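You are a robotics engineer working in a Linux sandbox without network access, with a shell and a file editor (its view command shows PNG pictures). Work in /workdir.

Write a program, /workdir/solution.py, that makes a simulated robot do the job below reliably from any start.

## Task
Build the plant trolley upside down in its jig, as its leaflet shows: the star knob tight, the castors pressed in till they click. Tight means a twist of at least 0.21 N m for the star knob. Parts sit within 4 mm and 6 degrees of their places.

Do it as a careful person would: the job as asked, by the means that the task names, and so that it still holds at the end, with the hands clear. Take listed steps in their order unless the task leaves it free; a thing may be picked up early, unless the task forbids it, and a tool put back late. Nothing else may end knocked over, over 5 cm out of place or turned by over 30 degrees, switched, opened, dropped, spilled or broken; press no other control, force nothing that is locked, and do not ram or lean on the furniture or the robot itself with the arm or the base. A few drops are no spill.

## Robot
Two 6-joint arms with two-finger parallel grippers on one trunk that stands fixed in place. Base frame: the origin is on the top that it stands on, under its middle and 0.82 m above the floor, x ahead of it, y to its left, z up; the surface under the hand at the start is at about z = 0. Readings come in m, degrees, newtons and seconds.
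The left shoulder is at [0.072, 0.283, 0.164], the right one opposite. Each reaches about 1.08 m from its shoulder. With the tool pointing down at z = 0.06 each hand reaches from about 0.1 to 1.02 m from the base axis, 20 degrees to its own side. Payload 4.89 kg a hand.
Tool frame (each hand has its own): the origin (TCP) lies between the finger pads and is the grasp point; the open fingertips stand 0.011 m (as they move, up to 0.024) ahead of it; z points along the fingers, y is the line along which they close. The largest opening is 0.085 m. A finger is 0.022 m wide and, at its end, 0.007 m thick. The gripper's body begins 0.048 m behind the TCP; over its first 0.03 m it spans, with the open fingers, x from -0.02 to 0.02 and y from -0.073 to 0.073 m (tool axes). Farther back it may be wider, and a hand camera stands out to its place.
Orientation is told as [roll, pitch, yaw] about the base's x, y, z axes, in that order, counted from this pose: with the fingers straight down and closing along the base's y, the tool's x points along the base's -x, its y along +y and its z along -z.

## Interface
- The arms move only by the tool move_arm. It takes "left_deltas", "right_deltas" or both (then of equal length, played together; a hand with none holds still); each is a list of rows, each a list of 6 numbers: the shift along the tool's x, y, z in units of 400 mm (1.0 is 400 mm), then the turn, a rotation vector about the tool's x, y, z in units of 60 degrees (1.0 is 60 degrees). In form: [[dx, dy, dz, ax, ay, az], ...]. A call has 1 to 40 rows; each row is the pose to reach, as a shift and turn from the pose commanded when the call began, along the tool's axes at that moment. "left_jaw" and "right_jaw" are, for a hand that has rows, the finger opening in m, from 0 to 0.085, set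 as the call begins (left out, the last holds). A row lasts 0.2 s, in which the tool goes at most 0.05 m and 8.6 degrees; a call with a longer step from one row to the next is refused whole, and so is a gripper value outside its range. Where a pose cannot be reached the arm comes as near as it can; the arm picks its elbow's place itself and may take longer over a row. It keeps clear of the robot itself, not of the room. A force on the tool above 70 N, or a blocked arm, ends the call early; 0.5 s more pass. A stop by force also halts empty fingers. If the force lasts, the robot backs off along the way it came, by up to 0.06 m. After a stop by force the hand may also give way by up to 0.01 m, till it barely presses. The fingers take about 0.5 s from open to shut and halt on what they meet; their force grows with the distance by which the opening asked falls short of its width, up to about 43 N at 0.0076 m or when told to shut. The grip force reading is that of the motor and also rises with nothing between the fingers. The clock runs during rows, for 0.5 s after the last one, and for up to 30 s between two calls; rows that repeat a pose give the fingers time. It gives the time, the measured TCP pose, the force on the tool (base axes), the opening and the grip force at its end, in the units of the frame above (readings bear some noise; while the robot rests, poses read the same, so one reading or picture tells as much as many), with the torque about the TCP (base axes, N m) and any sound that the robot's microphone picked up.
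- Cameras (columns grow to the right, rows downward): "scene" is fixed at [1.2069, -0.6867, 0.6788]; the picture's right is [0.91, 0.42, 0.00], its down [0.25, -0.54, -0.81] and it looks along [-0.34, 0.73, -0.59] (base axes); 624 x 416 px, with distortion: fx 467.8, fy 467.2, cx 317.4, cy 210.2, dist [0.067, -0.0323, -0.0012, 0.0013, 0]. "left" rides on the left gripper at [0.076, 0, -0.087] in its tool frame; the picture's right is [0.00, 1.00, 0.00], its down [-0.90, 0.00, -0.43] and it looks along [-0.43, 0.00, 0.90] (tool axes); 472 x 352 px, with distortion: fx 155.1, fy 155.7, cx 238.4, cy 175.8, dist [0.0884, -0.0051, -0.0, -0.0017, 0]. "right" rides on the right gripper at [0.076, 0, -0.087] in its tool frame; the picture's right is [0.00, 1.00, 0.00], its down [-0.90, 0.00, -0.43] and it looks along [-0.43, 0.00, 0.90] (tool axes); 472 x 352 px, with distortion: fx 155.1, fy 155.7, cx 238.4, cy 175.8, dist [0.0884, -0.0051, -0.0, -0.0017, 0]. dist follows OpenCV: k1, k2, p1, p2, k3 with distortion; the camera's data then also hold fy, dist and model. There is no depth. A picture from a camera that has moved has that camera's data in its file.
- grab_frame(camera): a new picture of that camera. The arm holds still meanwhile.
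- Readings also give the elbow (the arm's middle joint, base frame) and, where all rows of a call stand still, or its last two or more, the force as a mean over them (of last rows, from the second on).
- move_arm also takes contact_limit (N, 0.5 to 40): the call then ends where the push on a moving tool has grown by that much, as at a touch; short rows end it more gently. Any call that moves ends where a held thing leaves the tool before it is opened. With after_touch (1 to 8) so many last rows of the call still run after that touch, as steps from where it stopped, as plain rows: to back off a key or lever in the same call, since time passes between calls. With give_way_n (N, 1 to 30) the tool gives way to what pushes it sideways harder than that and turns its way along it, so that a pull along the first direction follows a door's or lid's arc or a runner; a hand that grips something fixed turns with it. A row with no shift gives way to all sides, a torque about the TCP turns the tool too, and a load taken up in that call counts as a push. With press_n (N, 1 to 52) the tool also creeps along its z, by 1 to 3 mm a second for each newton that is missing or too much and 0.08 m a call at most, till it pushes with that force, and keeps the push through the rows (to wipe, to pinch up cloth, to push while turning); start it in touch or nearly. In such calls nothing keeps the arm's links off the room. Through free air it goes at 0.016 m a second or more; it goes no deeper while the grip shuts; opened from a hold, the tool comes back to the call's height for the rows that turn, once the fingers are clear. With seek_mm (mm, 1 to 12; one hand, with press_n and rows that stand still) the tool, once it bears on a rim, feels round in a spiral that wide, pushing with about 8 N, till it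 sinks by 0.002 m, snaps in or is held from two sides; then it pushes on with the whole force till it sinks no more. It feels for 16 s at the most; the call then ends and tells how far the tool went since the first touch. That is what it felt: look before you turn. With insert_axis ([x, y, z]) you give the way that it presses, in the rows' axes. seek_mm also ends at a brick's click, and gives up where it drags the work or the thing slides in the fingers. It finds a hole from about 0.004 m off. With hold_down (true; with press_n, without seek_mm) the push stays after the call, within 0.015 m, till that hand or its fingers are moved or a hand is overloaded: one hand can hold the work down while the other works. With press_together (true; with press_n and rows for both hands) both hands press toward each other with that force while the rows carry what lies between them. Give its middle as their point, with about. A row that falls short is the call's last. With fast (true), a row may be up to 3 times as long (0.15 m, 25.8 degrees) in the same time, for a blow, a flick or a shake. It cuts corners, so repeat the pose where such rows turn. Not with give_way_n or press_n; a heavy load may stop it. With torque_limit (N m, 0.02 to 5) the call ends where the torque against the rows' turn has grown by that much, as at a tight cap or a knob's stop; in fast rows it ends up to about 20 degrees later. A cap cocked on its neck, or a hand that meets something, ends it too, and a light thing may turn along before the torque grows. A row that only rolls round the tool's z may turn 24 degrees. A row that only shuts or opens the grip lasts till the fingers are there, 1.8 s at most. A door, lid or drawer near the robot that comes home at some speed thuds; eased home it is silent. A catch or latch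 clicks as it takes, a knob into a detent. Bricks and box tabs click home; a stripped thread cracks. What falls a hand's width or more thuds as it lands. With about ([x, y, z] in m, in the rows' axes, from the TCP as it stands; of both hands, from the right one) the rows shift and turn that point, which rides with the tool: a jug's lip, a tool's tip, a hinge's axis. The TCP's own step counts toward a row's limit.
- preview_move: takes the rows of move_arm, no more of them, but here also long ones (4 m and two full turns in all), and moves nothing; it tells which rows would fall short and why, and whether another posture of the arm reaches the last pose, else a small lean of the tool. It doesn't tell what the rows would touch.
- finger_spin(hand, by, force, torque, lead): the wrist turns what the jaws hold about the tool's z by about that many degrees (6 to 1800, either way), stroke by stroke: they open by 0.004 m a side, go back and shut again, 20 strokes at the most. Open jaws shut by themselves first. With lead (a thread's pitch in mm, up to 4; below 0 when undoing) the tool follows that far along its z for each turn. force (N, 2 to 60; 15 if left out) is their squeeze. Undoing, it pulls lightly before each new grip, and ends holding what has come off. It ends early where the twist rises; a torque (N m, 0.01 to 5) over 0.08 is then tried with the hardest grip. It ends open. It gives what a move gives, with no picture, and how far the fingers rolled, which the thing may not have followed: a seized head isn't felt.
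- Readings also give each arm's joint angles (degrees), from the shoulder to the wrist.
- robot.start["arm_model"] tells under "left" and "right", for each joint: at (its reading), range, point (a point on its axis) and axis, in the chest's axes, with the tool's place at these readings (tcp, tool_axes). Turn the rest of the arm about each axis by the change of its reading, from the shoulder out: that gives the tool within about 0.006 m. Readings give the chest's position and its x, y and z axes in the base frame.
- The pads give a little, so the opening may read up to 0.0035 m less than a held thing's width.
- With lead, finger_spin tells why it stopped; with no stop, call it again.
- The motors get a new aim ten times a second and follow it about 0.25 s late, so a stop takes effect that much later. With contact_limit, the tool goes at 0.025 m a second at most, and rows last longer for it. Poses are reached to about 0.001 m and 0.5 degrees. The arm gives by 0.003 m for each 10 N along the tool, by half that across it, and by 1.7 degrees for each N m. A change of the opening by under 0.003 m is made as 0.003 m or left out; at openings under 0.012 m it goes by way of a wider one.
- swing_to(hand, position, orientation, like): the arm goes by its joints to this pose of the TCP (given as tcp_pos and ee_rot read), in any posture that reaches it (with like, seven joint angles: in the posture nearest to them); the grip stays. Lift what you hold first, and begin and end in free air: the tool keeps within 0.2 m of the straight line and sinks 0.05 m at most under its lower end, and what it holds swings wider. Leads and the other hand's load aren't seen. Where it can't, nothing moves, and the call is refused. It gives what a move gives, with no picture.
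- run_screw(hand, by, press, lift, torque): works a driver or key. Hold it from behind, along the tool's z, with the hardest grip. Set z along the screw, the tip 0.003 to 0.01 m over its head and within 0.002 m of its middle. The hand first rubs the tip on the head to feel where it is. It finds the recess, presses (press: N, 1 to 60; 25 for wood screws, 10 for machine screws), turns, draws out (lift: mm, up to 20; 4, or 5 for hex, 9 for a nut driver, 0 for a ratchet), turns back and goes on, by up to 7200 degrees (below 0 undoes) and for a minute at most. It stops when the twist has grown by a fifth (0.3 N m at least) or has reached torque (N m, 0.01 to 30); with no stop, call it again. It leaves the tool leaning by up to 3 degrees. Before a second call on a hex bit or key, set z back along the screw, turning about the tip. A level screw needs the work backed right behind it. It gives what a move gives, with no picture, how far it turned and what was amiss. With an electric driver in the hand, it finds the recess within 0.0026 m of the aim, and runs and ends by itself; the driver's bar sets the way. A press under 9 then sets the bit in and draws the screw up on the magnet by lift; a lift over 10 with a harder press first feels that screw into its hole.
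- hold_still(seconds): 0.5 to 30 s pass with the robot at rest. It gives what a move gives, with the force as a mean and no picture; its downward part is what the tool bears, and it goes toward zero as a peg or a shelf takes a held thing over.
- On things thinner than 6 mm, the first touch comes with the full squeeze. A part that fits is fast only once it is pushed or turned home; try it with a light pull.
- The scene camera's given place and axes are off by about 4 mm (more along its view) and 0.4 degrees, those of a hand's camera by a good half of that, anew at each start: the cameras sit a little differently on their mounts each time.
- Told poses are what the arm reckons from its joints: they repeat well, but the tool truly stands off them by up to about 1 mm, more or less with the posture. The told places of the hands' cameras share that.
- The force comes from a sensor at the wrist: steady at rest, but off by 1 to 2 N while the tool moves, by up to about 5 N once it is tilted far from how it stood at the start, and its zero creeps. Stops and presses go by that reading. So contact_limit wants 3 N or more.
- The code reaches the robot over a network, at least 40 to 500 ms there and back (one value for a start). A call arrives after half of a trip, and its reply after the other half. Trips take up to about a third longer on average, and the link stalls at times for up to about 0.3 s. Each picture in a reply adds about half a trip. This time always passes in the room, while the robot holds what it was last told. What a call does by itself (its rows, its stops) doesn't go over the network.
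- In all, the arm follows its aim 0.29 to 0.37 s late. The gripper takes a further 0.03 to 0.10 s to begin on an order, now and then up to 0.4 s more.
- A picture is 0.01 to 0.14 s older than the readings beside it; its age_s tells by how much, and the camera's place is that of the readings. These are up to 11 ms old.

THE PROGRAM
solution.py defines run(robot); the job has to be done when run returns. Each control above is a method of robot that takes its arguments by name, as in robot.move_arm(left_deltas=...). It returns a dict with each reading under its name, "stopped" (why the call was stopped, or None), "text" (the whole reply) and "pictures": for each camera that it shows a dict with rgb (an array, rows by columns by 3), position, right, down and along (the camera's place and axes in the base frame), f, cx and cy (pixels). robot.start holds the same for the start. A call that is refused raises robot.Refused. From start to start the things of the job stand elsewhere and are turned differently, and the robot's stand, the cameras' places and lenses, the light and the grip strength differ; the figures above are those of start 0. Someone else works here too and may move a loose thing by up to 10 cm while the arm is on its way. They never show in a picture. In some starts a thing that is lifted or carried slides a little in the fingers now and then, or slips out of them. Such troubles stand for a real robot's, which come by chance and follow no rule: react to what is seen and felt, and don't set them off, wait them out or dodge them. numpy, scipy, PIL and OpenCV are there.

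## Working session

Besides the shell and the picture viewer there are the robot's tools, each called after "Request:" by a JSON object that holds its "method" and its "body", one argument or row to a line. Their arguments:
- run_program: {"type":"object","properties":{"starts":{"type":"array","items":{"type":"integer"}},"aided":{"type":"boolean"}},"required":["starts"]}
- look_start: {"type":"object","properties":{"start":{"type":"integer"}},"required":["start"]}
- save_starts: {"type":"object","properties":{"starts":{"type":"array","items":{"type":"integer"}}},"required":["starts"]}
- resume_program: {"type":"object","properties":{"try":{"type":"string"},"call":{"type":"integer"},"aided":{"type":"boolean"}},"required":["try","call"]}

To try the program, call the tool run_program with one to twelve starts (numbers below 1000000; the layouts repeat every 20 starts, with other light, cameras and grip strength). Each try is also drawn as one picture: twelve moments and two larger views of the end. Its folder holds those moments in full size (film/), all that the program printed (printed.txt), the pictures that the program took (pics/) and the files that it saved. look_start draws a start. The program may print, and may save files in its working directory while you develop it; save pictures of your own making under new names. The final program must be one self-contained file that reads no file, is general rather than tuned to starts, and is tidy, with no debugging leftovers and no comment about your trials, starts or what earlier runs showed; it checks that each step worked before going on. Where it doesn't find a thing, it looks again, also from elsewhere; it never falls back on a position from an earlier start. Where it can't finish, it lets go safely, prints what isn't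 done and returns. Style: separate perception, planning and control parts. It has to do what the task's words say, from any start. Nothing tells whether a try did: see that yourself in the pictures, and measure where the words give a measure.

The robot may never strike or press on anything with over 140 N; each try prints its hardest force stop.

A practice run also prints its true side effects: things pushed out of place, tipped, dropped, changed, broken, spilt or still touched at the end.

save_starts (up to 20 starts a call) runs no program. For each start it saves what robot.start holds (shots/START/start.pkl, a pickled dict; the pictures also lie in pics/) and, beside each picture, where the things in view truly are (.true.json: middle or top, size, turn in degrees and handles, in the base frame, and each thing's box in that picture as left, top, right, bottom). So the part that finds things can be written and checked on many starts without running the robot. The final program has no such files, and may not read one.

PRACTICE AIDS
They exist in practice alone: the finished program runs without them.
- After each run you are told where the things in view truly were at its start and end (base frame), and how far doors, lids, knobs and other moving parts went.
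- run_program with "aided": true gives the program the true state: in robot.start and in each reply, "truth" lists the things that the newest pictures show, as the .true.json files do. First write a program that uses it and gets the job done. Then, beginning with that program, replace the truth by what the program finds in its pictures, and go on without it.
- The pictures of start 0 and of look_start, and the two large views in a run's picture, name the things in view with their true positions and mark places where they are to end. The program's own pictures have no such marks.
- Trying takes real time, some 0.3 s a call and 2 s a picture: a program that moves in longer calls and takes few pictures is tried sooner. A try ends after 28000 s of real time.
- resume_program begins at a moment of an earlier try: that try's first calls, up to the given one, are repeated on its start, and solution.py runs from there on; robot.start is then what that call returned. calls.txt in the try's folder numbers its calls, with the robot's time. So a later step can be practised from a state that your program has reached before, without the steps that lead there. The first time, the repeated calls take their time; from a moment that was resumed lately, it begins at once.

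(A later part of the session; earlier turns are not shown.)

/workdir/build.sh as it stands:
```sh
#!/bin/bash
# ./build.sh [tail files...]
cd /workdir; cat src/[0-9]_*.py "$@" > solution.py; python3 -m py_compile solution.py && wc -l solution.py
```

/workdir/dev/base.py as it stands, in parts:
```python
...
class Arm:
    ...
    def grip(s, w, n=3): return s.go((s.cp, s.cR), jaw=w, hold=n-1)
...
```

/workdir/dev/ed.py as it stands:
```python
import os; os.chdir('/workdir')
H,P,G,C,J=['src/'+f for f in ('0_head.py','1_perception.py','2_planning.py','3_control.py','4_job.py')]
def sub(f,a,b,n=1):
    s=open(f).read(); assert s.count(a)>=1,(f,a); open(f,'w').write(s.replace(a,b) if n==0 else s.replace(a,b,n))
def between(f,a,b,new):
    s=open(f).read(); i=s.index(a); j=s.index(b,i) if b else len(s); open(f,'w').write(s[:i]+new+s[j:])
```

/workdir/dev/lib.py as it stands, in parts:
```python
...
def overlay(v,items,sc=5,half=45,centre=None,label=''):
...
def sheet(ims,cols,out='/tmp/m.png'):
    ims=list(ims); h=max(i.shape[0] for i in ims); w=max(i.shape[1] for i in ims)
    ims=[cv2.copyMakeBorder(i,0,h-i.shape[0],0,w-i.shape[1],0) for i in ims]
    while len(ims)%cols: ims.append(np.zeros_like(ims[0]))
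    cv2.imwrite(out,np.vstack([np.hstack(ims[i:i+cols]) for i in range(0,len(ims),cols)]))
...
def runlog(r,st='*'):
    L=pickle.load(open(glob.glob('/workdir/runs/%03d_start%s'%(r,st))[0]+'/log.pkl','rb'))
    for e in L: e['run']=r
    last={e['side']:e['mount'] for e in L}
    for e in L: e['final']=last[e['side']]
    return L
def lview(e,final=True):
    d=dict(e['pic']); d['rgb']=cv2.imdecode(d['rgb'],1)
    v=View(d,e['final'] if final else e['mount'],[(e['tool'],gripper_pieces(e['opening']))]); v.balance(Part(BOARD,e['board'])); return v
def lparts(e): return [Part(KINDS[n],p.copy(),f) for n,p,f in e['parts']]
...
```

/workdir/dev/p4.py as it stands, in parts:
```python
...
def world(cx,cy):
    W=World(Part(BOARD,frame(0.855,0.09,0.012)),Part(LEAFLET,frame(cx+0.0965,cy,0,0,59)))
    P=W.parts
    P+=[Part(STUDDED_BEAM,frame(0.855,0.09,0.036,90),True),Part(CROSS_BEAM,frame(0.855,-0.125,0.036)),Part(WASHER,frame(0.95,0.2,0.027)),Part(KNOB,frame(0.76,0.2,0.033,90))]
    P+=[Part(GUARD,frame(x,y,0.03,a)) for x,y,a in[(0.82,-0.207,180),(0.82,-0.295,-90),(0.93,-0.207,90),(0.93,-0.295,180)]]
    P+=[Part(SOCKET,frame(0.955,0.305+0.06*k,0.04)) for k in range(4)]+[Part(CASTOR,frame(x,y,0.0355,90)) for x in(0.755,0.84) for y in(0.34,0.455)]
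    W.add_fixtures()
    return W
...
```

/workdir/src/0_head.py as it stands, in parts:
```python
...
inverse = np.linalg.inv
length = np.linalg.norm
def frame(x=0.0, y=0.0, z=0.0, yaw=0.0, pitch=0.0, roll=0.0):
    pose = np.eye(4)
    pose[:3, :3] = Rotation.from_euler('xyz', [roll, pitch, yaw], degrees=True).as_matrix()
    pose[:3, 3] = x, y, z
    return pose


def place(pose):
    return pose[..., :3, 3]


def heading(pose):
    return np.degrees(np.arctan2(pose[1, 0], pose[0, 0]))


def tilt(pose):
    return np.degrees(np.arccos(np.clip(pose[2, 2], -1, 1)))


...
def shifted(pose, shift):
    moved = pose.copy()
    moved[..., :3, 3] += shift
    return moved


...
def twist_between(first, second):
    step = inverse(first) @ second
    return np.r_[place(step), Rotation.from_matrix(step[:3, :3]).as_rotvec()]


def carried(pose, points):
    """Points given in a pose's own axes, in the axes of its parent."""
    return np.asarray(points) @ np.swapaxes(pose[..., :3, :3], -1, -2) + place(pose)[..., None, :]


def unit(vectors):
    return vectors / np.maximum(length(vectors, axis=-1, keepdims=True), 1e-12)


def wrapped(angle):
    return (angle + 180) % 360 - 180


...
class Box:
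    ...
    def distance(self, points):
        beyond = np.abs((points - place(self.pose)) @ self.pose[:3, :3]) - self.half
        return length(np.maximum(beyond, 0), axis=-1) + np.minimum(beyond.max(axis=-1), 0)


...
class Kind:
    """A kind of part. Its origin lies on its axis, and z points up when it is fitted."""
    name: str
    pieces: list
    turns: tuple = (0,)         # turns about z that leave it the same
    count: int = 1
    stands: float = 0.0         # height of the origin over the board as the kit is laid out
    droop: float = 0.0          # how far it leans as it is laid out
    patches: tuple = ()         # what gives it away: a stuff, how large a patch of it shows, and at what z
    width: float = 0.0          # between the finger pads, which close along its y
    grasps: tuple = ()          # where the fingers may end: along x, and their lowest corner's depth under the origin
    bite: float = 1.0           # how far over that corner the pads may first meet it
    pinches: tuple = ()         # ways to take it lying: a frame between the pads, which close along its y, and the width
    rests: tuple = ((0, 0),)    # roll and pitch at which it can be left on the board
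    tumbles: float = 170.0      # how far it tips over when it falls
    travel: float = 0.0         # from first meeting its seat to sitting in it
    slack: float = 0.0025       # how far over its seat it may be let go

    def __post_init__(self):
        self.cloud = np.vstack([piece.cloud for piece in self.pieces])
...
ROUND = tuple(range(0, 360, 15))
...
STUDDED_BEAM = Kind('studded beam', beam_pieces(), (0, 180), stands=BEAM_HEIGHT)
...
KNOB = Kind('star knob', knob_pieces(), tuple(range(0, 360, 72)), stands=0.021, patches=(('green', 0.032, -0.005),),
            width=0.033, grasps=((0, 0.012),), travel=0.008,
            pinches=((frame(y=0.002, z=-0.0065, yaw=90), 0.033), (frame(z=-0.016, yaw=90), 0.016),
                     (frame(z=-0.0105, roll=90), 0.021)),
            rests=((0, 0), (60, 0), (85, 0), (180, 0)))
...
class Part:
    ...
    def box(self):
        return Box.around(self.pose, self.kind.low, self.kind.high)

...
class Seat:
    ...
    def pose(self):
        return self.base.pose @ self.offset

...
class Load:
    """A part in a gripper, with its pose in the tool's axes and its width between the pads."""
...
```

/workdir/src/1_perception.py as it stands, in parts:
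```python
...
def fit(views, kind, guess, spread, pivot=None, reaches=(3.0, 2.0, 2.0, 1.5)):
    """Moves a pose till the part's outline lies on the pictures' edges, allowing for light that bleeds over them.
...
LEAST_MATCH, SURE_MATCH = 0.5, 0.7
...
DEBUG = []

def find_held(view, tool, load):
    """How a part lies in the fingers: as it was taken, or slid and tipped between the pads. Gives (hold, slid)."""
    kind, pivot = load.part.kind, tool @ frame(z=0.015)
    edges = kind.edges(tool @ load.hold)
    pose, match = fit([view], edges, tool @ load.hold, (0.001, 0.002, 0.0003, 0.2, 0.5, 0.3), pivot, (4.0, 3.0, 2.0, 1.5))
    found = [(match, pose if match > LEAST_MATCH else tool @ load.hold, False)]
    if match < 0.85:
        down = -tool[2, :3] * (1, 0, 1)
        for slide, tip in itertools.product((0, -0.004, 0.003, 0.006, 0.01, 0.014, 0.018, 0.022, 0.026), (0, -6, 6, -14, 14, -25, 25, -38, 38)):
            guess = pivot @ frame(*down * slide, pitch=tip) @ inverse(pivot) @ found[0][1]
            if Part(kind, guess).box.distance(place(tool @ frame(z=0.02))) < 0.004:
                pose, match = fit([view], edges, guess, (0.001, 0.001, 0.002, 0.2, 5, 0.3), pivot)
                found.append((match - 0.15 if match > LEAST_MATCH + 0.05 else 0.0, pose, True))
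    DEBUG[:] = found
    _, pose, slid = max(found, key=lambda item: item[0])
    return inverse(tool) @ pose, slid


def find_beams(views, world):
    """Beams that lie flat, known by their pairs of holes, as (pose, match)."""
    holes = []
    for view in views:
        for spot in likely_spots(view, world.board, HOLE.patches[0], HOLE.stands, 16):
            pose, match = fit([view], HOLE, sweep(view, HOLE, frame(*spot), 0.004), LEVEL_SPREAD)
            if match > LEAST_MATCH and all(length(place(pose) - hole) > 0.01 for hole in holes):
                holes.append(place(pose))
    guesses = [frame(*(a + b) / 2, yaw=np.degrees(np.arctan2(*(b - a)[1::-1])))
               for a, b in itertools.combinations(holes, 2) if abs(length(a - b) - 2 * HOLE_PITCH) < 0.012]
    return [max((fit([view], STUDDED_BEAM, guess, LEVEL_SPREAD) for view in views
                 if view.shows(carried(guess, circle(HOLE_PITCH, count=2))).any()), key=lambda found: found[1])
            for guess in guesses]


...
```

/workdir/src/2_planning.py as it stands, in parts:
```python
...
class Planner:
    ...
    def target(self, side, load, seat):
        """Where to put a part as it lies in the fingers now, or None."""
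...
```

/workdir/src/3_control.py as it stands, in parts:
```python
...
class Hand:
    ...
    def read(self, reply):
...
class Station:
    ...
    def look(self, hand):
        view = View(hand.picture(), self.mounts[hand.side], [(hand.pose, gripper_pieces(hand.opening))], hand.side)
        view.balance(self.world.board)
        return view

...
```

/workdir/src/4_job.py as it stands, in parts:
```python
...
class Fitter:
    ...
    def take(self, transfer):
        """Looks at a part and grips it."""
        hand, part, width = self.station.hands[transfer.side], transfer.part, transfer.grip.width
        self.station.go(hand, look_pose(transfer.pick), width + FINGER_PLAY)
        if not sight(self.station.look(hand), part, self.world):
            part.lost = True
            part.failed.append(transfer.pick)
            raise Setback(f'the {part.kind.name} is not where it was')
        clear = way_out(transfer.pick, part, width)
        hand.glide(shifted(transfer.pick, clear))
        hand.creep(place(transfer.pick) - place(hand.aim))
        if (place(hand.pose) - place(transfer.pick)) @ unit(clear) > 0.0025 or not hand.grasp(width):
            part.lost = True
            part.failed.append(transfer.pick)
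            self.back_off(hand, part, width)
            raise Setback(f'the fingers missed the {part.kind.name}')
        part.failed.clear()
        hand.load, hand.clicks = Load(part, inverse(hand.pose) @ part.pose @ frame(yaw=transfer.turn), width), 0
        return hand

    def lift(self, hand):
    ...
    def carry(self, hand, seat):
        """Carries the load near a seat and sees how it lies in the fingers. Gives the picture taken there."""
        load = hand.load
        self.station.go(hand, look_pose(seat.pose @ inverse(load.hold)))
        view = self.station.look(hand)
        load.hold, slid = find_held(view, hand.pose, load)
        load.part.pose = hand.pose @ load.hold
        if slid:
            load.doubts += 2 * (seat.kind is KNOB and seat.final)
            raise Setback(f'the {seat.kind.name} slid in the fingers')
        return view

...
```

```bash
cd /workdir && cat > dev/tail.py <<'EOF'


# ---------------- DEV ONLY ----------------
import pickle, time, traceback, sys
np.set_printoptions(precision=1, suppress=True, linewidth=200)
LOG = []
class G: robot = None; station = None; world = None
NAMES = {'studded beam': 'studded beam', 'cross beam': 'cross beam', 'washer': 'wide washer', 'star knob': 'star knob', 'end guard': 'end guard', 'socket': 'castor socket', 'castor': 'twin castor'}
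class Rec:
    def __init__(s, r): s.r = r; s.start = r.start; s.n = 0; s.truth = []; s.t = 0; s.last = None; s.calls = open('trace.txt', 'w'); s.log = open('log.txt', 'w'); s.Refused = r.Refused
    def __getattr__(s, name):
        def call(**kw):
            o = getattr(s.r, name)(**kw); s.n += 1
            if name == 'grab_frame':
                s.truth = o.get('truth', []); print(s.n, name, kw, file=s.calls); return o
            s.t = o['time']; s.last = o
            side = kw.get('hand') or ('left' if 'left_deltas' in kw else 'right')
            extra = [l[:170] for l in o['text'].split('\n') if l and not l.startswith(('left_', 'right_', 'chest', 'time', 'left joints', 'right joints', 'truth')) and 'as much as was asked' not in l]
            k = {a: (len(b) if 'deltas' in a else round(b, 4) if isinstance(b, float) else b) for a, b in kw.items() if a != 'insert_axis'}
            print(s.n, '%.1f' % s.t, name, k, o[side + '_tcp_pos'], o[side + '_ee_rot'], 'F', o[side + '_ft_force'], 'T', o[side + '_torque'], 'w', o[side + '_width'], 'j7', o[side + '_joint angles'][6], extra or '', file=s.calls, flush=True)
            odd = [e for e in extra if not any(w in e for w in ('force on the tool changed', 'sank and bears', 'strokes', 'camera', 'picture', 'stops so far'))]
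            if odd: say('   !', name, odd, loud=any(not any(w in e for w in ('since the first touch', 'fingers rolled', 'heard: snap', 'rose to the torque')) for e in odd))
            return o
        return call
def say(*a, loud=False):
    for f in [G.robot.log] + [sys.stdout] * bool(loud): print('[%d %.0f]' % (G.robot.n, G.robot.t), *a, flush=True, file=f)
def mm(v): return np.round(np.asarray(v) * 1000, 1)
def nearest_truth(kind, pose):
    ts = [t for t in G.robot.truth if t['name'] == NAMES.get(kind.name)]
    return min(ts, key=lambda t: length(np.array(t['centre']) - Part(kind, pose).middle), default=None)
def truth_gap(kind, pose):
    t = nearest_truth(kind, pose)
    if t is None: return None
    d = np.array(t['centre']) - Part(kind, pose).middle - (0, 0, 0.006 * (kind is STUDDED_BEAM))
    return d, 0 if kind.turns is ROUND or kind is KNOB else (t['yaw'] - heading(pose) + 180 / len(kind.turns)) % (360 / len(kind.turns)) - 180 / len(kind.turns), t['tilt'] - tilt(pose)
def vs_truth(kind, pose):
    g = truth_gap(kind, pose)
    return '' if g is None else 'true-est %s dyaw %.0f dtilt %.0f' % (mm(g[0]), g[1], g[2])
def off(kind, pose):
    g = truth_gap(kind, pose); return g is not None and (length(g[0]) > 0.0045 or abs(g[1]) > 4 or abs(g[2]) > 4)
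def wrap(cls, name):
    def deco(f):
        old = getattr(cls, name); setattr(cls, name, lambda self, *a, **k: f(old, self, *a, **k))
    return deco
def wrapf(name):
    def deco(f):
        old = globals()[name]; globals()[name] = lambda *a, **k: f(old, *a, **k)
    return deco
def dump_part(p): return (p.kind.name, p.pose.copy(), p.fitted)
def pstr(pose): return '%s yaw %.0f tilt %.0f' % (mm(place(pose)), heading(pose), tilt(pose))
@wrap(Station, '__init__')
def _(old, self, *a): old(self, *a); G.station = self; G.world = self.world
@wrap(Hand, 'picture')
def _(old, self):
    pic = old(self); w = G.world; fr = sys._getframe(3)
    while fr.f_code.co_name in ('views_of', '<listcomp>', '<genexpr>', '<lambda>', '_'): fr = fr.f_back
    loc = fr.f_locals; part = loc.get('part'); seat = loc.get('seat')
    d = dict(pic); d['rgb'] = cv2.imencode('.png', np.asarray(pic['rgb']))[1]
    LOG.append(dict(n=G.robot.n, side=self.side, pic=d, tool=self.pose.copy(), opening=self.opening, tag={'take': 'pick', 'carry': 'put'}.get(fr.f_code.co_name, fr.f_code.co_name), mount=G.station.mounts[self.side].copy(),
                    load=(w.parts.index(self.load.part), self.load.hold.copy(), self.load.width) if self.load else None, truth=G.robot.truth, parts=[dump_part(p) for p in w.parts], lost=[p.lost for p in w.parts],
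                    fixtures=[(f.pose.copy(), f.kind.low, f.kind.high) for f in w.fixtures], spot=loc.get('spot'),
                    part=w.parts.index(part) if part in w.parts else None, seat=(w.parts.index(seat.base), seat.offset) if seat and seat.base in w.parts else None, board=w.board.pose.copy(), leaflet=w.leaflet.pose.copy()))
    return pic
@wrap(Scout, 'take_stock')
def _(old, self, views):
    r = old(self, views)
    say('stock', r, [(p.kind.name, np.round(place(p.pose)[:2], 3).tolist(), round(heading(p.pose))) for p in self.world.parts], loud=not r); return r
@wrap(Scout, 'survey')
def _(old, self):
    r = old(self); say('board', mm(place(self.world.board.pose)), 'leaflet', mm(place(self.world.leaflet.pose)), round(heading(self.world.leaflet.pose), 1)); return r
@wrapf('calibrate')
def _(old, views, marks):
    r = old(views, marks); say('mount', mm(r[0][:3]), np.round(np.degrees(r[0][3:]), 2).tolist(), r[1], '%.2f' % r[2], 'marks', len(marks)); return r
LAST = [0]
@wrapf('fit')
def _(old, *a, **k):
    r = old(*a, **k); LAST[0] = r[1]; return r
@wrapf('sight')
def _(old, view, part, *a, **k):
    before = part.pose.copy(); ok = old(view, part, *a, **k)
    say('sight', part.kind.name, ok, '%.2f' % LAST[0], 'moved', mm(place(part.pose) - place(before)), '%.1f' % wrapped(heading(part.pose) - heading(before)), vs_truth(part.kind, part.pose), loud=not ok or off(part.kind, part.pose))
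    return ok
@wrapf('find_held')
def _(old, view, tool, load):
    r = old(view, tool, load); k = load.part.kind; best = max(DEBUG, key=lambda i: i[0])
    say('held', k.name, 'SLID' * r[1], 'nom %.2f best %.2f' % (DEBUG[0][0], best[0]), 'shift', mm(place(r[0]) - place(load.hold)), 'turn', np.degrees(twist_between(load.hold, r[0])[3:]), vs_truth(k, tool @ r[0]), loud=r[1] or best[0] < 0.5 or off(k, tool @ r[0])); return r
@wrapf('find_tumbled')
def _(old, views, kind, point, world):
    r = old(views, kind, point, world)
    say('tumbled', kind.name, 'at', mm(point), '->', pstr(r[0]), 'match %.2f cover %.2f' % (r[1], DEBUG[0][1]), vs_truth(kind, r[0]), loud=True); return r
@wrap(Hand, 'lower')
def _(old, self, height, *a):
    try: return old(self, height, *a)
    finally: say('lowered', mm(self.height - height))
@wrap(Planner, 'transfer')
def _(old, self, parts, seat):
    t0 = time.time(); tr = old(self, parts, seat)
    if tr is None: say('== no transfer', seat.kind.name, loud=True)
    else: say('== plan', tr.part.kind.name, tr.side, pstr(tr.part.pose), 'cost %.1f' % tr.cost, 'plain' if tr.grip.plain else 'pinch %.0f' % (1000 * tr.grip.width), 'lean %.0f' % (180 - tilt(tr.pick)), '->', 'seat' if tr.target.final else 'stop', pstr(tr.target.pose), '%.0fs' % (time.time() - t0), loud=tr.part.astray and tr.cost > 12)
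    return tr
@wrap(Planner, 'target')
def _(old, self, side, load, seat):
    r = old(self, side, load, seat); say('== target', load.doubts, r and ('seat' if r.final else 'stop', pstr(r.pose)), loud=True); return r
@wrap(Fitter, 'take')
def _(old, self, tr):
    h = old(self, tr); say('gripped w', h.opening); return h
@wrap(Fitter, 'drag')
def _(old, self, part):
    say('drag', part.kind.name, pstr(part.pose), loud=True); return old(self, part)
@wrap(Fitter, 'stamp')
def _(old, self, hand, part):
    r = old(self, hand, part); say('stamp', r, loud=True); return r
@wrap(Scout, 'study')
def _(old, self, part, spot):
    say('study', part.kind.name, mm(spot), loud=True); return old(self, part, spot)
@wrap(Scout, 'search')
def _(old, self, part):
    try: return old(self, part)
    finally: say('searched', part.kind.name, not part.lost, pstr(part.pose), vs_truth(part.kind, part.pose), [(t['centre'], t['yaw'], t['tilt']) for t in [nearest_truth(part.kind, part.pose)] if t], loud=True)
@wrap(Setback, '__init__')
def _(old, self, *a): old(self, *a); say('setback:', *a)
@wrap(Hand, 'press')
def _(old, self, *a):
    z = self.height; r = old(self, *a); say('press', r, 'F', self.force, 'sank', mm(z - self.height), loud=not r); return r
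_run = run
def run(robot):
    G.robot = Rec(robot); t0 = time.time()
    try: _run(G.robot)
    except Exception: traceback.print_exc(file=sys.stdout)
    finally:
        pickle.dump(LOG, open('log.pkl', 'wb')); say('real %.0f s, cpu %.0f s' % (time.time() - t0, time.process_time()), loud=True)
EOF
cat > dev/held.py <<'EOF'
from lib import *
import time
RUNS=eval(open('/workdir/dev/runs.txt').read()); ims=[]; n=0
for r,st in RUNS:
    for e in runlog(r,st):
        if not e['load'] or (sys.argv[1:] and lparts(e)[e['load'][0]].kind.name not in sys.argv[1:]): continue
        P=lparts(e); v=lview(e); p=P[e['load'][0]]; hold=e['load'][1].copy(); n+=1
        t0=time.time(); h,slid=find_held(v,e['tool'],Load(p,hold,p.kind.width))
        b=max(DEBUG[1:] or DEBUG,key=lambda i:i[0]); q=e['tool']@h; m=max(i[0] for i in DEBUG)
        ts=[t for t in e['truth'] if t['name']==NAMES[p.kind.name]]; c=carried(q,[p.kind.middle])[0]; t=min(ts,key=lambda t:length(np.array(t['centre'])-c),default=dict(centre=c,tilt=0))
        f=lambda h:'%s %3.0f'%(mm(carried(h,[p.kind.middle])[0]-carried(hold,[p.kind.middle])[0]),np.degrees(Rotation.from_matrix(h[:3,:3]@hold[:3,:3].T).as_rotvec()[1]))
        it=inverse(e['tool'])
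        if slid or DEBUG[0][0]<0.75 or length(np.array(t['centre'])-c)>0.004:
            print('%d/%d:%d %-10s %s nom %.2f %s | alt %.2f %s | true-est %s tilt %d/%.0f'%(r,st,e['n'],p.kind.name,'SLID' if slid else '    ',DEBUG[0][0],f(it@DEBUG[0][1]),b[0],f(it@b[1]),mm(np.array(t['centre'])-c),t['tilt'],tilt(q)))
        if slid or m<0.55: ims.append(overlay(v,[(p.kind.whole,q)],3,50,label='%d:%d %.2f'%(st,e['n'],m)))
print(n)
if ims: sheet(ims,5)
EOF
cat dev/runs.txt; ./build.sh dev/tail.py; cd dev; (time python3 reg.py) 2>&1 | tail -25; (time python3 held.py) 2>&1 | tail -60
```

```text
[(14,100),(14,101),(14,102),(14,103),(15,104)]
2003 solution.py
held end guard       n 12 match min 0.63 mean 0.77  err mean 0.66 max 1.3
held socket          n 11 match min 0.55 mean 0.79  err mean 0.69 max 1.1
held star knob       n  3 match min 0.15 mean 0.30  err mean 1.35 max 1.7
held washer          n  4 match min 0.27 mean 0.69  err mean 0.66 max 0.9
pick castor          n 13 match min 0.65 mean 0.73  err mean 0.50 max 1.2
pick cross beam      n  5 match min 0.83 mean 0.91  err mean 0.70 max 1.8
pick end guard       n 21 match min 0.95 mean 0.99  err mean 0.39 max 1.0
pick socket          n 16 match min 0.97 mean 1.00  err mean 0.48 max 0.9
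pick star knob       n  4 match min 0.98 mean 1.00  err mean 1.05 max 1.7
pick washer          n  5 match min 0.57 mean 0.69  err mean 0.86 max 3.0
put castor           n  7 match min 0.58 mean 0.72  err mean 0.64 max 1.2
put cross beam       n  5 match min 0.93 mean 0.99  err mean 1.30 max 1.8
put end guard        n 12 match min 0.99 mean 1.00  err mean 0.51 max 0.8
put socket           n 11 match min 0.95 mean 0.99  err mean 0.37 max 0.8
put star knob        n  3 match min 0.98 mean 0.99  err mean 1.59 max 2.2
put washer           n  3 match min 0.85 mean 0.89  err mean 0.53 max 0.8
seat cross beam      n  6 match min 0.82 mean 0.94  err mean 0.66 max 1.3
seat end guard       n 12 match min 0.99 mean 1.00  err mean 0.45 max 0.8
seat socket          n  8 match min 1.00 mean 1.00  err mean 0.38 max 0.8
seat studded beam    n 15 match min 0.54 mean 0.83  err mean 0.97 max 2.6
14/100:80 held star knob 0.15 1.5; 14/100:91 put star knob 0.98 2.2; 14/101:76 held star knob 0.26 0.9; 14/101:323 held castor 0.44 2.2; 14/102:79 pick washer 0.70 3.0; 14/102:85 held washer 0.27 0.9; 14/102:85 seat studded beam 0.54 2.6; 14/103:77 held star knob 0.49 1.7; 14/103:222 held socket 0.55 0.4; 14/103:303 held castor 0.50 1.1

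real	0m10.422s
user	0m9.966s
sys	0m0.240s
14/100:80 star knob       nom 0.52 [0.5 3.  0. ]  -0 | alt 0.00 [ 0.6  3.  -0.1]  -1 | true-est [ 1.8 -1.6  0.3] tilt 0/0
14/100:144 end guard       nom 0.65 [ 1.5 -0.7  0.2]  -0 | alt 0.50 [ 1.3 -0.7  0.5]  -0 | true-est [ 0.3 -2.1  0.2] tilt 0/0
14/100:162 end guard       nom 0.72 [ 1.1 -0.8 -0. ]  -0 | alt 0.58 [ 1.2 -0.8 -0.1]  -0 | true-est [-0.  1.  0.] tilt 0/0
14/100:208 socket          nom 0.09 [-0.  0.  0.]  -0 | alt 0.00 [ 1.   0.3 -4.4]  -1 | true-est [ 31.5 169.  -55.8] tilt 0/0
14/100:238 socket          nom 0.62 [-0.4 -0.2  0. ]   0 | alt 0.61 [ 6.4 -0.5  1.7]  26 | true-est [ 0.4 -0.9 -0.4] tilt 1/0
14/100:253 socket     SLID nom 0.75 [-0.5 -0.2 -0. ]  -0 | alt 0.78 [-3.4 -0.3  0.7] -13 | true-est [ 3.2 -3.2  1. ] tilt 0/13
14/100:270 castor     SLID nom 0.60 [ 1.4 -1.   0.1]  -0 | alt 0.63 [-0.3 -2.   2.1]  -1 | true-est [ 2.4 -1.1  2.5] tilt 0/1
14/101:76 star knob       nom 0.66 [1.  2.7 0. ]   0 | alt 0.52 [1.1 2.8 0. ]  -0 | true-est [ 2.6 -0.5 -0.9] tilt 0/0
14/101:156 end guard       nom 0.66 [ 1.5 -0.8  0.3]  -0 | alt 0.52 [ 1.2 -0.8  1.1]  -1 | true-est [0.7 0.5 0.3] tilt 0/0
14/101:172 end guard       nom 0.63 [ 1.2 -0.   0.2]   0 | alt 0.50 [0.9 0.1 1. ]  -1 | true-est [-0.7  1.1  0.1] tilt 0/0
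14/101:254 castor          nom 0.74 [-1.6 -0.4 -0.1]  -0 | alt 0.63 [-2.3 -0.3  0.8]   0 | true-est [ 2.7 -0.3  1.2] tilt 1/0
14/101:302 castor          nom 0.52 [-0.9  0.7 -0.1]  -0 | alt 0.47 [3.9 0.1 0.9]  35 | true-est [-0.  -0.   0.7] tilt 2/0
14/101:323 castor     SLID nom 0.40 [ 0. -0. -0.]   0 | alt 0.59 [-5.9  0.9 20.3]   2 | true-est [ 0.7 -0.7 -1.4] tilt 5/3
14/102:85 washer     SLID nom 0.50 [1.9 1.  0.1]   0 | alt 0.69 [ 4.9  0.5 -2.1]  10 | true-est [-1.   1.8 -1.8] tilt 1/10
14/103:77 star knob       nom 0.48 [-0. -0.  0.]   0 | alt 0.00 [0.3 1.5 0.8]  -0 | true-est [ 0.3  2.1 -0.4] tilt 0/0
14/103:156 end guard       nom 0.72 [-0.7 -0.3  0.1]  -0 | alt 0.58 [-0.5 -0.2  0.5]  -2 | true-est [-0.5 -0.1 -0.2] tilt 0/0
14/103:172 end guard       nom 0.63 [ 0.2 -0.3  0. ]   0 | alt 0.51 [ 0.3 -0.3  0.1]  -1 | true-est [-0.3 -1.2  0.1] tilt 0/0
14/103:222 socket          nom 0.55 [0.1 1.2 0. ]   0 | alt 0.52 [5.6 1.7 1.1]  23 | true-est [1.1 1.3 0.6] tilt 7/0
14/103:256 castor          nom 0.69 [-2.7  1.1 -0.2]  -0 | alt 0.58 [-1.6  2.  -2.3]  -3 | true-est [2.1 1.3 1.7] tilt 1/0
14/103:303 castor          nom 0.55 [ 0.6 -1.3  0.1]  -0 | alt 0.45 [ 0.5 -1.2  0.9]  -3 | true-est [-0.7  1.2  0.5] tilt 0/0
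14/103:323 castor          nom 0.68 [-0.2  0.9  0. ]   0 | alt 0.57 [-1.   0.9  0.1]  -3 | true-est [1.3 0.5 0.3] tilt 1/0
45

real	0m29.011s
user	0m28.924s
sys	0m0.101s
```

View /tmp/m.png

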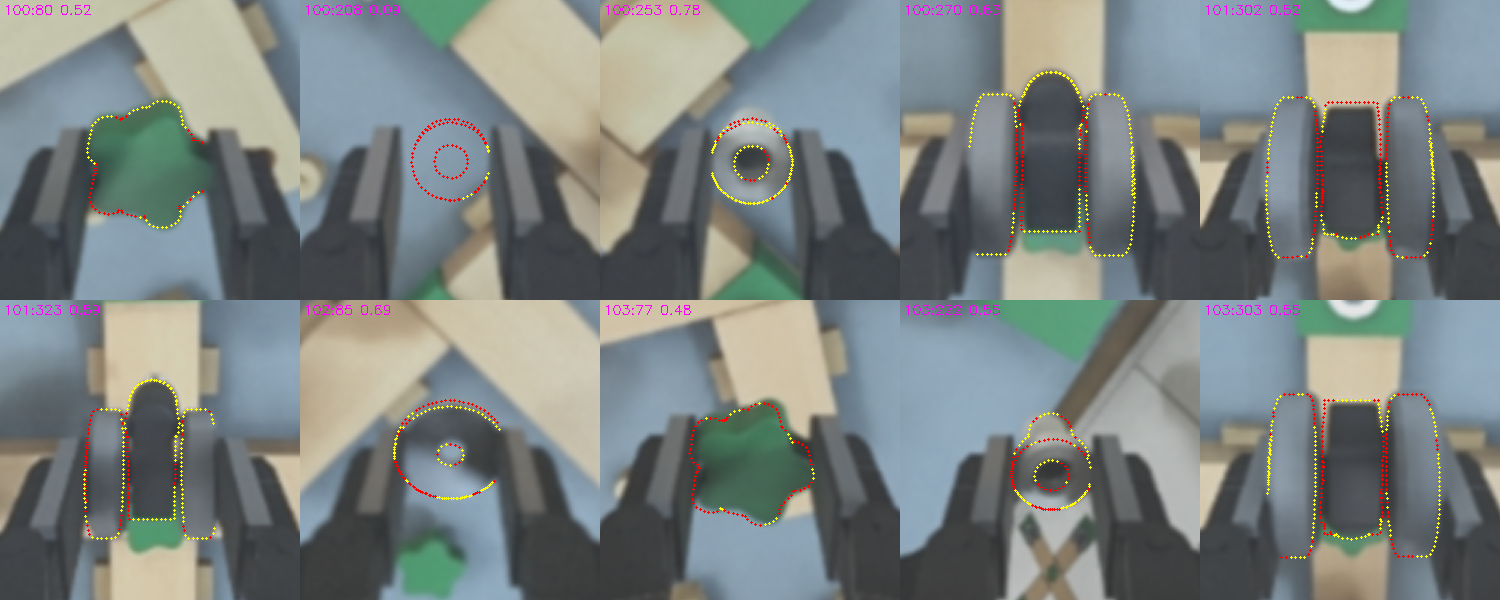

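```bash
cd /workdir/dev && python3 - <<'EOF'
from ed import *
between(P,'def find_held','def find_beams','''def find_held(view, tool, load):
    """How a part lies in the fingers: as it was taken or, if the picture clearly tells so, slid and tipped between the pads."""
    kind, pivot, taken = load.part.kind, tool @ frame(z=0.015), tool @ load.hold
    edges, spin = kind.edges(taken), 8.0 if kind is KNOB else 0.3
    found = []
    for aside in (0, -0.0025, 0.0025):
        guess = shifted(taken, aside * unit(tool[:3, 0] * (1, 1, 0)))
        pose, match = fit([view], edges, guess, (0.001, 0.002, 0.0003, 0.2, 0.5, spin), pivot, (4.0, 3.0, 2.0, 1.5))
        found.append((match - 20 * abs(aside), pose if match > LEAST_MATCH else taken))
    match, taken = max(found, key=lambda item: item[0])
    margin = 0.1 if load.doubts else 0.22
    if match < 0.95 - 1.5 * margin:
        down = -tool[2, :3] * (1, 0, 1)
        for slide, tip in itertools.product((-0.004, 0, 0.003, 0.006, 0.01, 0.014, 0.018, 0.022, 0.026), (0, -6, 6, -14, 14, -25, 25, -38, 38)):
            guess = pivot @ frame(*down * slide, pitch=tip) @ inverse(pivot) @ taken
            if Part(kind, guess).box.distance(place(tool @ frame(z=0.02))) < 0.004:
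                pose, match = fit([view], edges, guess, (0.001, 0.001, 0.002, 0.2, 5, spin), pivot)
                found.append((match - margin - abs(tip) / 500 if match > LEAST_MATCH + 0.05 else 0.0, pose))
    DEBUG[:] = found
    return inverse(tool) @ max(found, key=lambda item: item[0])[1]


''')
sub(J,'''        load.hold, slid = find_held(view, hand.pose, load)
        load.part.pose = hand.pose @ load.hold
        if slid:
''','''        before, load.hold = load.hold, find_held(view, hand.pose, load)
        load.part.pose = hand.pose @ load.hold
        if tilt(inverse(before) @ load.hold) > 4 or length(place(before) - place(load.hold)) > 0.007:
''')
sub('dev/tail.py','''    r = old(view, tool, load); k = load.part.kind; best''','''    h = old(view, tool, load); r = h, tilt(inverse(load.hold) @ h) > 4 or length(place(h) - place(load.hold)) > 0.007; k = load.part.kind; best''')
sub('dev/tail.py','''or off(k, tool @ r[0])); return r''','''or off(k, tool @ r[0])); return h''')
EOF
cat > held.py <<'EOF'
from lib import *
import time, collections
RUNS=eval(open('/workdir/dev/runs.txt').read()); ims=[]; n=0; rng=np.random.default_rng(0); inject='inj' in sys.argv; acc=collections.defaultdict(list)
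for r,st in RUNS:
    for e in runlog(r,st):
        if not e['load']: continue
        P=lparts(e); v=lview(e); p=P[e['load'][0]]; hold=e['load'][1].copy(); n+=1; tool=e['tool']
        h=find_held(v,tool,Load(p,hold,p.kind.width)); nom=max(DEBUG[:3],key=lambda i:i[0])
        slid=tilt(inverse(hold)@h)>4 or length(place(h)-place(hold))>0.007
        b=max(DEBUG[3:] or DEBUG,key=lambda i:i[0]); q=tool@h; m=max(i[0] for i in DEBUG)
        ts=[t for t in e['truth'] if t['name']==NAMES[p.kind.name]]; c=carried(q,[p.kind.middle])[0]; t=min(ts,key=lambda t:length(np.array(t['centre'])-c),default=dict(centre=c,tilt=0))
        f=lambda h:'%s %3.0f'%(mm(carried(h,[p.kind.middle])[0]-carried(hold,[p.kind.middle])[0]),np.degrees(Rotation.from_matrix(h[:3,:3]@hold[:3,:3].T).as_rotvec()[1]))
        it=inverse(tool)
        if inject:
            if m<0.45 or slid: continue
            s=rng.uniform(0,{'castor':0.02,'washer':0.002,'socket':0.005,'star knob':0.008}.get(p.kind.name,0.01)); tip=rng.uniform(-25,25); piv=frame(z=0.015)
            wrong=inverse(piv@frame(*-tool[2,:3]*(1,0,1)*s,pitch=tip)@inverse(piv))@h; out=[]
            for d in (0,1):
                g=find_held(v,tool,Load(p,wrong,p.kind.width,d)); out.append('%4.1fmm %2.0fdeg'%(length(place(g)-place(h))*1000,tilt(inverse(g)@h)))
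            print('%-10s slide %4.1f tip %3.0f ->'%(p.kind.name,s*1000,tip),out); continue
        if slid or nom[0]<0.65 or length(np.array(t['centre'])-c)>0.004:
            print('%d/%d:%d %-10s %s nom %.2f %s | alt %.2f %s | true-est %s tilt %d/%.0f'%(r,st,e['n'],p.kind.name,'SLID' if slid else '    ',nom[0],f(it@nom[1]),b[0],f(it@b[1]),mm(np.array(t['centre'])-c),t['tilt'],tilt(q)))
        if slid or m<0.65: ims.append(overlay(v,[(p.kind.whole,q)],5,30,label='%d:%d %.2f'%(st,e['n'],m)))
print(n)
if ims: sheet(ims,5)
EOF
(python3 held.py > /tmp/h0.txt 2>&1 &) ; python3 held.py inj | sort; cat /tmp/h0.txt
```

```text
45
castor     slide  0.6 tip -19 -> [' 1.2mm  1deg', ' 1.2mm  1deg']
castor     slide  1.7 tip  17 -> [' 7.5mm 17deg', ' 7.5mm 17deg']
castor     slide  4.5 tip   6 -> [' 3.7mm  6deg', ' 0.5mm  3deg']
castor     slide  7.8 tip  20 -> [' 8.5mm 19deg', ' 0.5mm  1deg']
castor     slide  8.3 tip  12 -> [' 7.3mm 12deg', ' 1.6mm  3deg']
castor     slide 10.6 tip  14 -> ['13.4mm 14deg', '13.4mm 14deg']
castor     slide 15.2 tip  -0 -> [' 0.2mm  2deg', ' 0.2mm  2deg']
castor     slide 15.7 tip -13 -> ['19.1mm 13deg', ' 5.3mm  6deg']
castor     slide 19.0 tip  -2 -> [' 0.3mm  1deg', ' 0.3mm  1deg']
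cross beam slide  4.5 tip  15 -> [' 0.3mm  0deg', ' 0.3mm  0deg']
cross beam slide  6.4 tip -12 -> [' 1.5mm  0deg', ' 1.5mm  0deg']
cross beam slide  6.7 tip   7 -> [' 0.6mm  7deg', ' 0.0mm  0deg']
cross beam slide  7.1 tip  22 -> [' 0.6mm  0deg', ' 0.6mm  0deg']
cross beam slide  8.8 tip -22 -> [' 0.5mm  0deg', ' 0.5mm  0deg']
end guard  slide  0.9 tip   4 -> [' 0.4mm  4deg', ' 0.4mm  4deg']
end guard  slide  1.4 tip  11 -> [' 0.9mm 11deg', ' 0.8mm  2deg']
end guard  slide  2.0 tip  22 -> [' 0.3mm  0deg', ' 0.3mm  0deg']
end guard  slide  3.0 tip   9 -> [' 0.5mm  1deg', ' 0.5mm  1deg']
end guard  slide  3.7 tip -20 -> [' 0.4mm  1deg', ' 0.4mm  1deg']
end guard  slide  5.3 tip  -9 -> [' 1.8mm  0deg', ' 1.8mm  0deg']
end guard  slide  5.4 tip  22 -> [' 0.2mm  0deg', ' 0.2mm  0deg']
end guard  slide  6.1 tip  11 -> [' 2.9mm 11deg', ' 1.7mm  2deg']
end guard  slide  6.9 tip   8 -> [' 4.7mm  8deg', ' 0.3mm  1deg']
end guard  slide  6.9 tip  -6 -> [' 2.9mm  3deg', ' 2.9mm  3deg']
end guard  slide  8.2 tip -25 -> [' 0.5mm  1deg', ' 0.5mm  1deg']
end guard  slide  8.6 tip -23 -> [' 0.5mm  1deg', ' 0.5mm  1deg']
socket     slide  1.5 tip  -4 -> [' 1.7mm  4deg', ' 1.3mm 10deg']
socket     slide  2.2 tip  23 -> [' 4.0mm 23deg', ' 4.6mm  9deg']
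socket     slide  2.4 tip  19 -> [' 4.2mm 19deg', ' 4.2mm 19deg']
socket     slide  2.5 tip  -4 -> [' 2.6mm  4deg', ' 2.6mm  4deg']
socket     slide  2.9 tip  -9 -> [' 2.9mm  9deg', ' 1.8mm  3deg']
socket     slide  3.0 tip  -8 -> [' 3.4mm  8deg', ' 3.4mm  8deg']
socket     slide  3.1 tip  21 -> [' 3.8mm 21deg', ' 3.8mm 21deg']
socket     slide  3.1 tip  25 -> [' 4.1mm 25deg', ' 2.3mm 18deg']
socket     slide  3.6 tip -16 -> [' 1.5mm  2deg', ' 1.5mm  2deg']
socket     slide  4.3 tip   2 -> [' 2.4mm  8deg', ' 2.4mm  8deg']
socket     slide  4.7 tip  -7 -> [' 4.8mm  7deg', ' 4.8mm  7deg']
star knob  slide  3.2 tip -15 -> [' 3.5mm 15deg', ' 3.5mm 15deg']
star knob  slide  6.5 tip  21 -> [' 6.6mm 21deg', ' 6.6mm 21deg']
star knob  slide  8.0 tip  24 -> [' 0.8mm  0deg', ' 0.8mm  0deg']
washer     slide  0.1 tip -24 -> [' 1.6mm 24deg', ' 1.8mm  2deg']
washer     slide  0.5 tip -22 -> [' 1.9mm  1deg', ' 1.9mm  1deg']
washer     slide  0.7 tip -17 -> [' 2.1mm 17deg', ' 1.1mm  9deg']
washer     slide  1.2 tip  -6 -> [' 1.9mm  6deg', ' 1.9mm  6deg']
14/100:80 star knob       nom 0.53 [0.5 3.  0. ]  -0 | alt 0.00 [ 1.4  3.1 -1.2]  -1 | true-est [ 1.9 -1.6  0.3] tilt 0/0
14/100:208 socket          nom 0.09 [-0.  0.  0.]  -0 | alt 0.00 [ 1.   0.3 -4.4]  -1 | true-est [ 31.5 169.  -55.8] tilt 0/0
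14/100:238 socket          nom 0.64 [-1.2 -0.3 -0.1]   0 | alt 0.64 [-1.2 -0.3 -0.1]   0 | true-est [ 0.7 -1.7 -0.4] tilt 1/0
14/101:76 star knob       nom 0.64 [1.  2.7 0. ]   0 | alt 0.64 [1.  2.7 0. ]   0 | true-est [ 2.6 -0.5 -0.9] tilt 0/0
14/101:172 end guard       nom 0.63 [ 1.2 -0.   0.2]   0 | alt 0.63 [ 1.2 -0.   0.2]   0 | true-est [-0.7  1.1  0.1] tilt 0/0
14/101:302 castor          nom 0.52 [-0.9  0.7 -0.1]  -0 | alt 0.35 [-2.5  0.8  0.5]  -6 | true-est [-0.  -0.   0.7] tilt 2/0
14/101:323 castor          nom 0.47 [2.8 0.4 0.6]   0 | alt 0.40 [-6.2  1.1 25.7] -10 | true-est [  0.2   3.7 -22.5] tilt 5/0
14/102:85 washer          nom 0.59 [2.3 0.9 0.3]   0 | alt 0.58 [ 4.5  0.4 -1.5]   9 | true-est [0.9 0.5 1. ] tilt 1/0
14/103:77 star knob       nom 0.47 [-0. -0.  0.]   0 | alt 0.00 [-0.2  0.3 -4.1]   0 | true-est [ 0.3  2.1 -0.4] tilt 0/0
14/103:172 end guard       nom 0.63 [ 0.2 -0.3  0. ]   0 | alt 0.63 [ 0.2 -0.3  0. ]   0 | true-est [-0.3 -1.2  0.1] tilt 0/0
14/103:222 socket          nom 0.55 [0.1 1.2 0. ]   0 | alt 0.43 [-2.3  1.5  1.9]  -7 | true-est [1.1 1.3 0.6] tilt 7/0
14/103:303 castor          nom 0.55 [ 0.6 -1.3  0.1]  -0 | alt 0.38 [ 0.5 -1.2  0.9]  -3 | true-est [-0.7  1.2  0.5] tilt 0/0
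45
```

```bash
cd /workdir/dev && python3 - <<'EOF'
from ed import *
between(P,'def find_held','def find_beams','''def between_pads(tool):
    """A frame between the finger pads, with y across them and z along them as steeply down as can be."""
    return tool @ frame(z=0.015, pitch=np.degrees(np.arctan2(-tool[2, 0], -tool[2, 2])))


def find_gripped(view, tool, load):
    """How a part lies in the fingers that closed on it where it rested, and how well the picture bears that out."""
    kind, pivot, taken = load.part.kind, between_pads(tool), tool @ load.hold
    spread = (0.001, 0.002, 0.0002, 0.2, 0.3, 8.0 if kind is KNOB else 0.3)
    found = [(*fit([view], kind.edges(taken), shifted(taken, aside * pivot[:3, 0]), spread, pivot, (4.0, 3.0, 2.0, 1.5)), aside)
             for aside in (0, -0.0025, 0.0025)]
    pose, match, _ = max(found, key=lambda item: item[1] - 20 * abs(item[2]))
    DEBUG[:] = [(match, pose)]
    return (inverse(tool) @ pose, match) if match > LEAST_MATCH else (load.hold, 0.0)


def find_held(view, tool, load):
    """How a carried part lies in the fingers: as before or, if the picture tells so, slid and tipped between the pads."""
    hold = load.hold if load.match else find_gripped(view, tool, load)[0]
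    kind, pivot, taken = load.part.kind, between_pads(tool), tool @ hold
    edges = kind.edges(taken)
    match = fit([view], edges, taken, (0.0001, 0.0003, 0.0001, 0.1, 0.1, 0.1), pivot, (1.5,))[1]
    found = [(max(match, 0.35) + 0.17, taken)]
    if match < max(load.match, 0.7) - 0.12:
        for slide, tip in itertools.product(np.arange(-0.004 * bool(load.doubts), 0.027, 0.003), (0, -6, 6, -14, 14, -25, 25, -38, 38)):
            guess = pivot @ frame(z=slide, pitch=tip) @ inverse(pivot) @ taken
            if Part(kind, guess).box.distance(place(tool @ frame(z=0.02))) < 0.004:
                pose, match = fit([view], edges, guess, (0.0004, 0.0005, 0.002, 0.2, 1 + abs(tip) / 4, 0.3), pivot)
                found.append((match - abs(tip) / 300, pose))
    DEBUG[:] = found
    return inverse(tool) @ max(found, key=lambda item: item[0])[1]


''')
sub(H,'''    width: float
    doubts: int''','''    width: float
    match: float = 0.0          # how well a picture bore that pose out when it was taken
    doubts: int''')
sub(J,'''width), 0
        return hand''','''width), 0
        hand.load.hold, hand.load.match = find_gripped(self.station.look(hand), hand.pose, hand.load)
        return hand''')
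sub('dev/tail.py',"@wrapf('find_tumbled')","""@wrapf('find_gripped')
def _(old, view, tool, load):
    r = old(view, tool, load); say('gripped', '%.2f' % DEBUG[0][0], 'shift', mm(place(r[0]) - place(load.hold)), vs_truth(load.part.kind, tool @ r[0])); return r
@wrapf('find_tumbled')""")
sub('dev/tail.py',"'nom %.2f best %.2f' % (DEBUG[0][0], best[0])","'nom %.2f best %.2f' % (DEBUG[0][0] - 0.17, best[0])")
sub('dev/tail.py',"tag={'take': 'pick', 'carry': 'put'}","tag={'take': 'grip' if self.load else 'pick', 'carry': 'put'}")
EOF
cat > held.py <<'EOF'
from lib import *
import time, collections
RUNS=eval(open('/workdir/dev/runs.txt').read()); ims=[]; n=0; rng=np.random.default_rng(0); inject='inj' in sys.argv; acc=collections.defaultdict(list)
for r,st in RUNS:
    A=None
    for e in runlog(r,st):
        if not e['load']: continue
        P=lparts(e); v=lview(e); p=P[e['load'][0]]; hold=e['load'][1].copy(); tool=e['tool']; w=p.kind.width
        if e['tag']=='grip': A=find_gripped(v,tool,Load(p,hold,w)); continue
        n+=1; hold,ma=A or find_gripped(v,tool,Load(p,hold,w))
        h=find_held(v,tool,Load(p,hold,w,ma)); nom=DEBUG[0]
        slid=tilt(inverse(hold)@h)>4 or length(place(h)-place(hold))>0.007
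        b=max(DEBUG[1:] or DEBUG,key=lambda i:i[0]); q=tool@h; m=max(i[0] for i in DEBUG)
        ts=[t for t in e['truth'] if t['name']==NAMES[p.kind.name]]; c=carried(q,[p.kind.middle])[0]; t=min(ts,key=lambda t:length(np.array(t['centre'])-c),default=dict(centre=c,tilt=0))
        f=lambda h:'%s %3.0f'%(mm(carried(h,[p.kind.middle])[0]-carried(hold,[p.kind.middle])[0]),np.degrees(Rotation.from_matrix(h[:3,:3]@hold[:3,:3].T).as_rotvec()[1]))
        it=inverse(tool)
        if inject:
            if ma<0.45 or slid: continue
            for _ in range(2):
                s=rng.uniform(0,{'castor':0.02,'washer':0.002,'socket':0.005,'star knob':0.008}.get(p.kind.name,0.01)); tip=rng.uniform(-25,25)*_; piv=it@between_pads(tool)
                wrong=inverse(piv@frame(z=s,pitch=tip)@inverse(piv))@h
                g=find_held(v,tool,Load(p,wrong,w,ma)); d=length(place(g)-place(h))*1000,tilt(inverse(g)@h)
                acc[p.kind.name].append('%.0f/%.0f'%(s*1000,tip)+('>%.0f/%.0f!'%d if d[0]>2.5 or d[1]>5 else ''))
            continue
        if slid or len(DEBUG)>1 or length(np.array(t['centre'])-c)>0.004:
            print('%d/%d:%d %-10s %s A %.2f nom %.2f %s | alt %.2f %s | true-est %s tilt %d/%.0f'%(r,st,e['n'],p.kind.name,'SLID' if slid else '    ',ma,nom[0]-0.17,f(it@nom[1]),b[0],f(it@b[1]),mm(np.array(t['centre'])-c),t['tilt'],tilt(q)))
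            ims.append(overlay(v,[(p.kind.whole,q)],5,30,label='%d:%d %.2f'%(st,e['n'],m)))
print(n)
for k,a in acc.items(): print(k,' '.join(a))
if ims: sheet(ims,5)
EOF
(python3 held.py > /tmp/h0.txt 2>&1 &) ; python3 held.py inj | sort; cat /tmp/h0.txt
```

```text
45
castor 11/-0 12/-8 2/0 19/23 0/0 20/23 3/0>3/0! 18/16>21/16! 10/-0>14/8! 16/21>11/8! 2/0 5/10>4/10! 19/-0 17/-22>3/9! 8/-0 10/24>15/24! 16/-0>2/11! 5/18>7/18!
cross beam 6/-0 0/-24 4/0 2/6 3/0>3/0! 4/22 7/-0 8/1 9/0 3/25
end guard 9/-0 7/-16 9/0 3/-4 0/-0 7/7 6/-0 10/24 5/0 2/-22 4/-0 1/4 3/0 2/22 4/-0 6/21 3/-0>3/0! 10/3 3/-0 9/-14 1/-0 6/3 8/0 3/-4
socket 3/0 3/-6 1/0 3/-9>4/7! 2/0>2/13! 5/-7>1/8! 2/0 2/-4 3/0>3/0! 5/-2 4/-0>4/0! 3/14>3/14! 2/0 4/22>2/16! 4/0>4/0! 5/-7>5/7! 3/0>1/12! 4/-18 2/0 0/16>1/16! 2/0 0/-7>0/7!
star knob 4/0 7/-25>7/25! 7/-0 3/-17
washer 2/0>2/5! 1/11>5/17! 0/0 2/-13>1/6! 0/0 1/-24>3/24! 2/-0 2/-22
14/100:80 star knob       A 0.54 nom 0.54 [0. 0. 0.]   0 | alt 0.53 [ 0.   0.1 -0. ]  -0 | true-est [ 1.8 -1.6  0.3] tilt 0/0
14/100:208 socket          A 0.00 nom 0.35 [-0.  0.  0.]  -0 | alt 0.52 [-0.  0.  0.]  -0 | true-est [ 31.5 169.  -55.8] tilt 0/0
14/101:302 castor          A 0.51 nom 0.52 [ 0.  0. -0.]   0 | alt 0.56 [-1.   0.   0.5]  -6 | true-est [-0.1 -0.   0.8] tilt 2/0
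14/101:323 castor          A 0.54 nom 0.52 [ 0. -0.  0.]   0 | alt 0.64 [-4.  -0.1 12.2]  -6 | true-est [  0.2   3.6 -22.4] tilt 5/0
14/103:77 star knob       A 0.00 nom 0.35 [-0. -0.  0.]   0 | alt 0.30 [ 0.  -0.   0.4]   0 | true-est [ 0.3  2.1 -0.4] tilt 0/0
14/103:222 socket          A 0.53 nom 0.54 [-0.  0.  0.]   0 | alt 0.64 [4.8 0.1 0.3]  18 | true-est [1.1 1.3 0.6] tilt 7/0
14/103:303 castor          A 0.54 nom 0.55 [ 0.  0. -0.]   0 | alt 0.57 [-0.  -0.   0.2]  -0 | true-est [-0.5  1.1  0.5] tilt 0/0
45
```

```bash
cd /workdir && ./build.sh dev/tail.py && cd dev && (nohup python3 q6.py 14 100 101 102 103 > /tmp/q6.txt 2>&1 &)
```

```text
2023 solution.py
```

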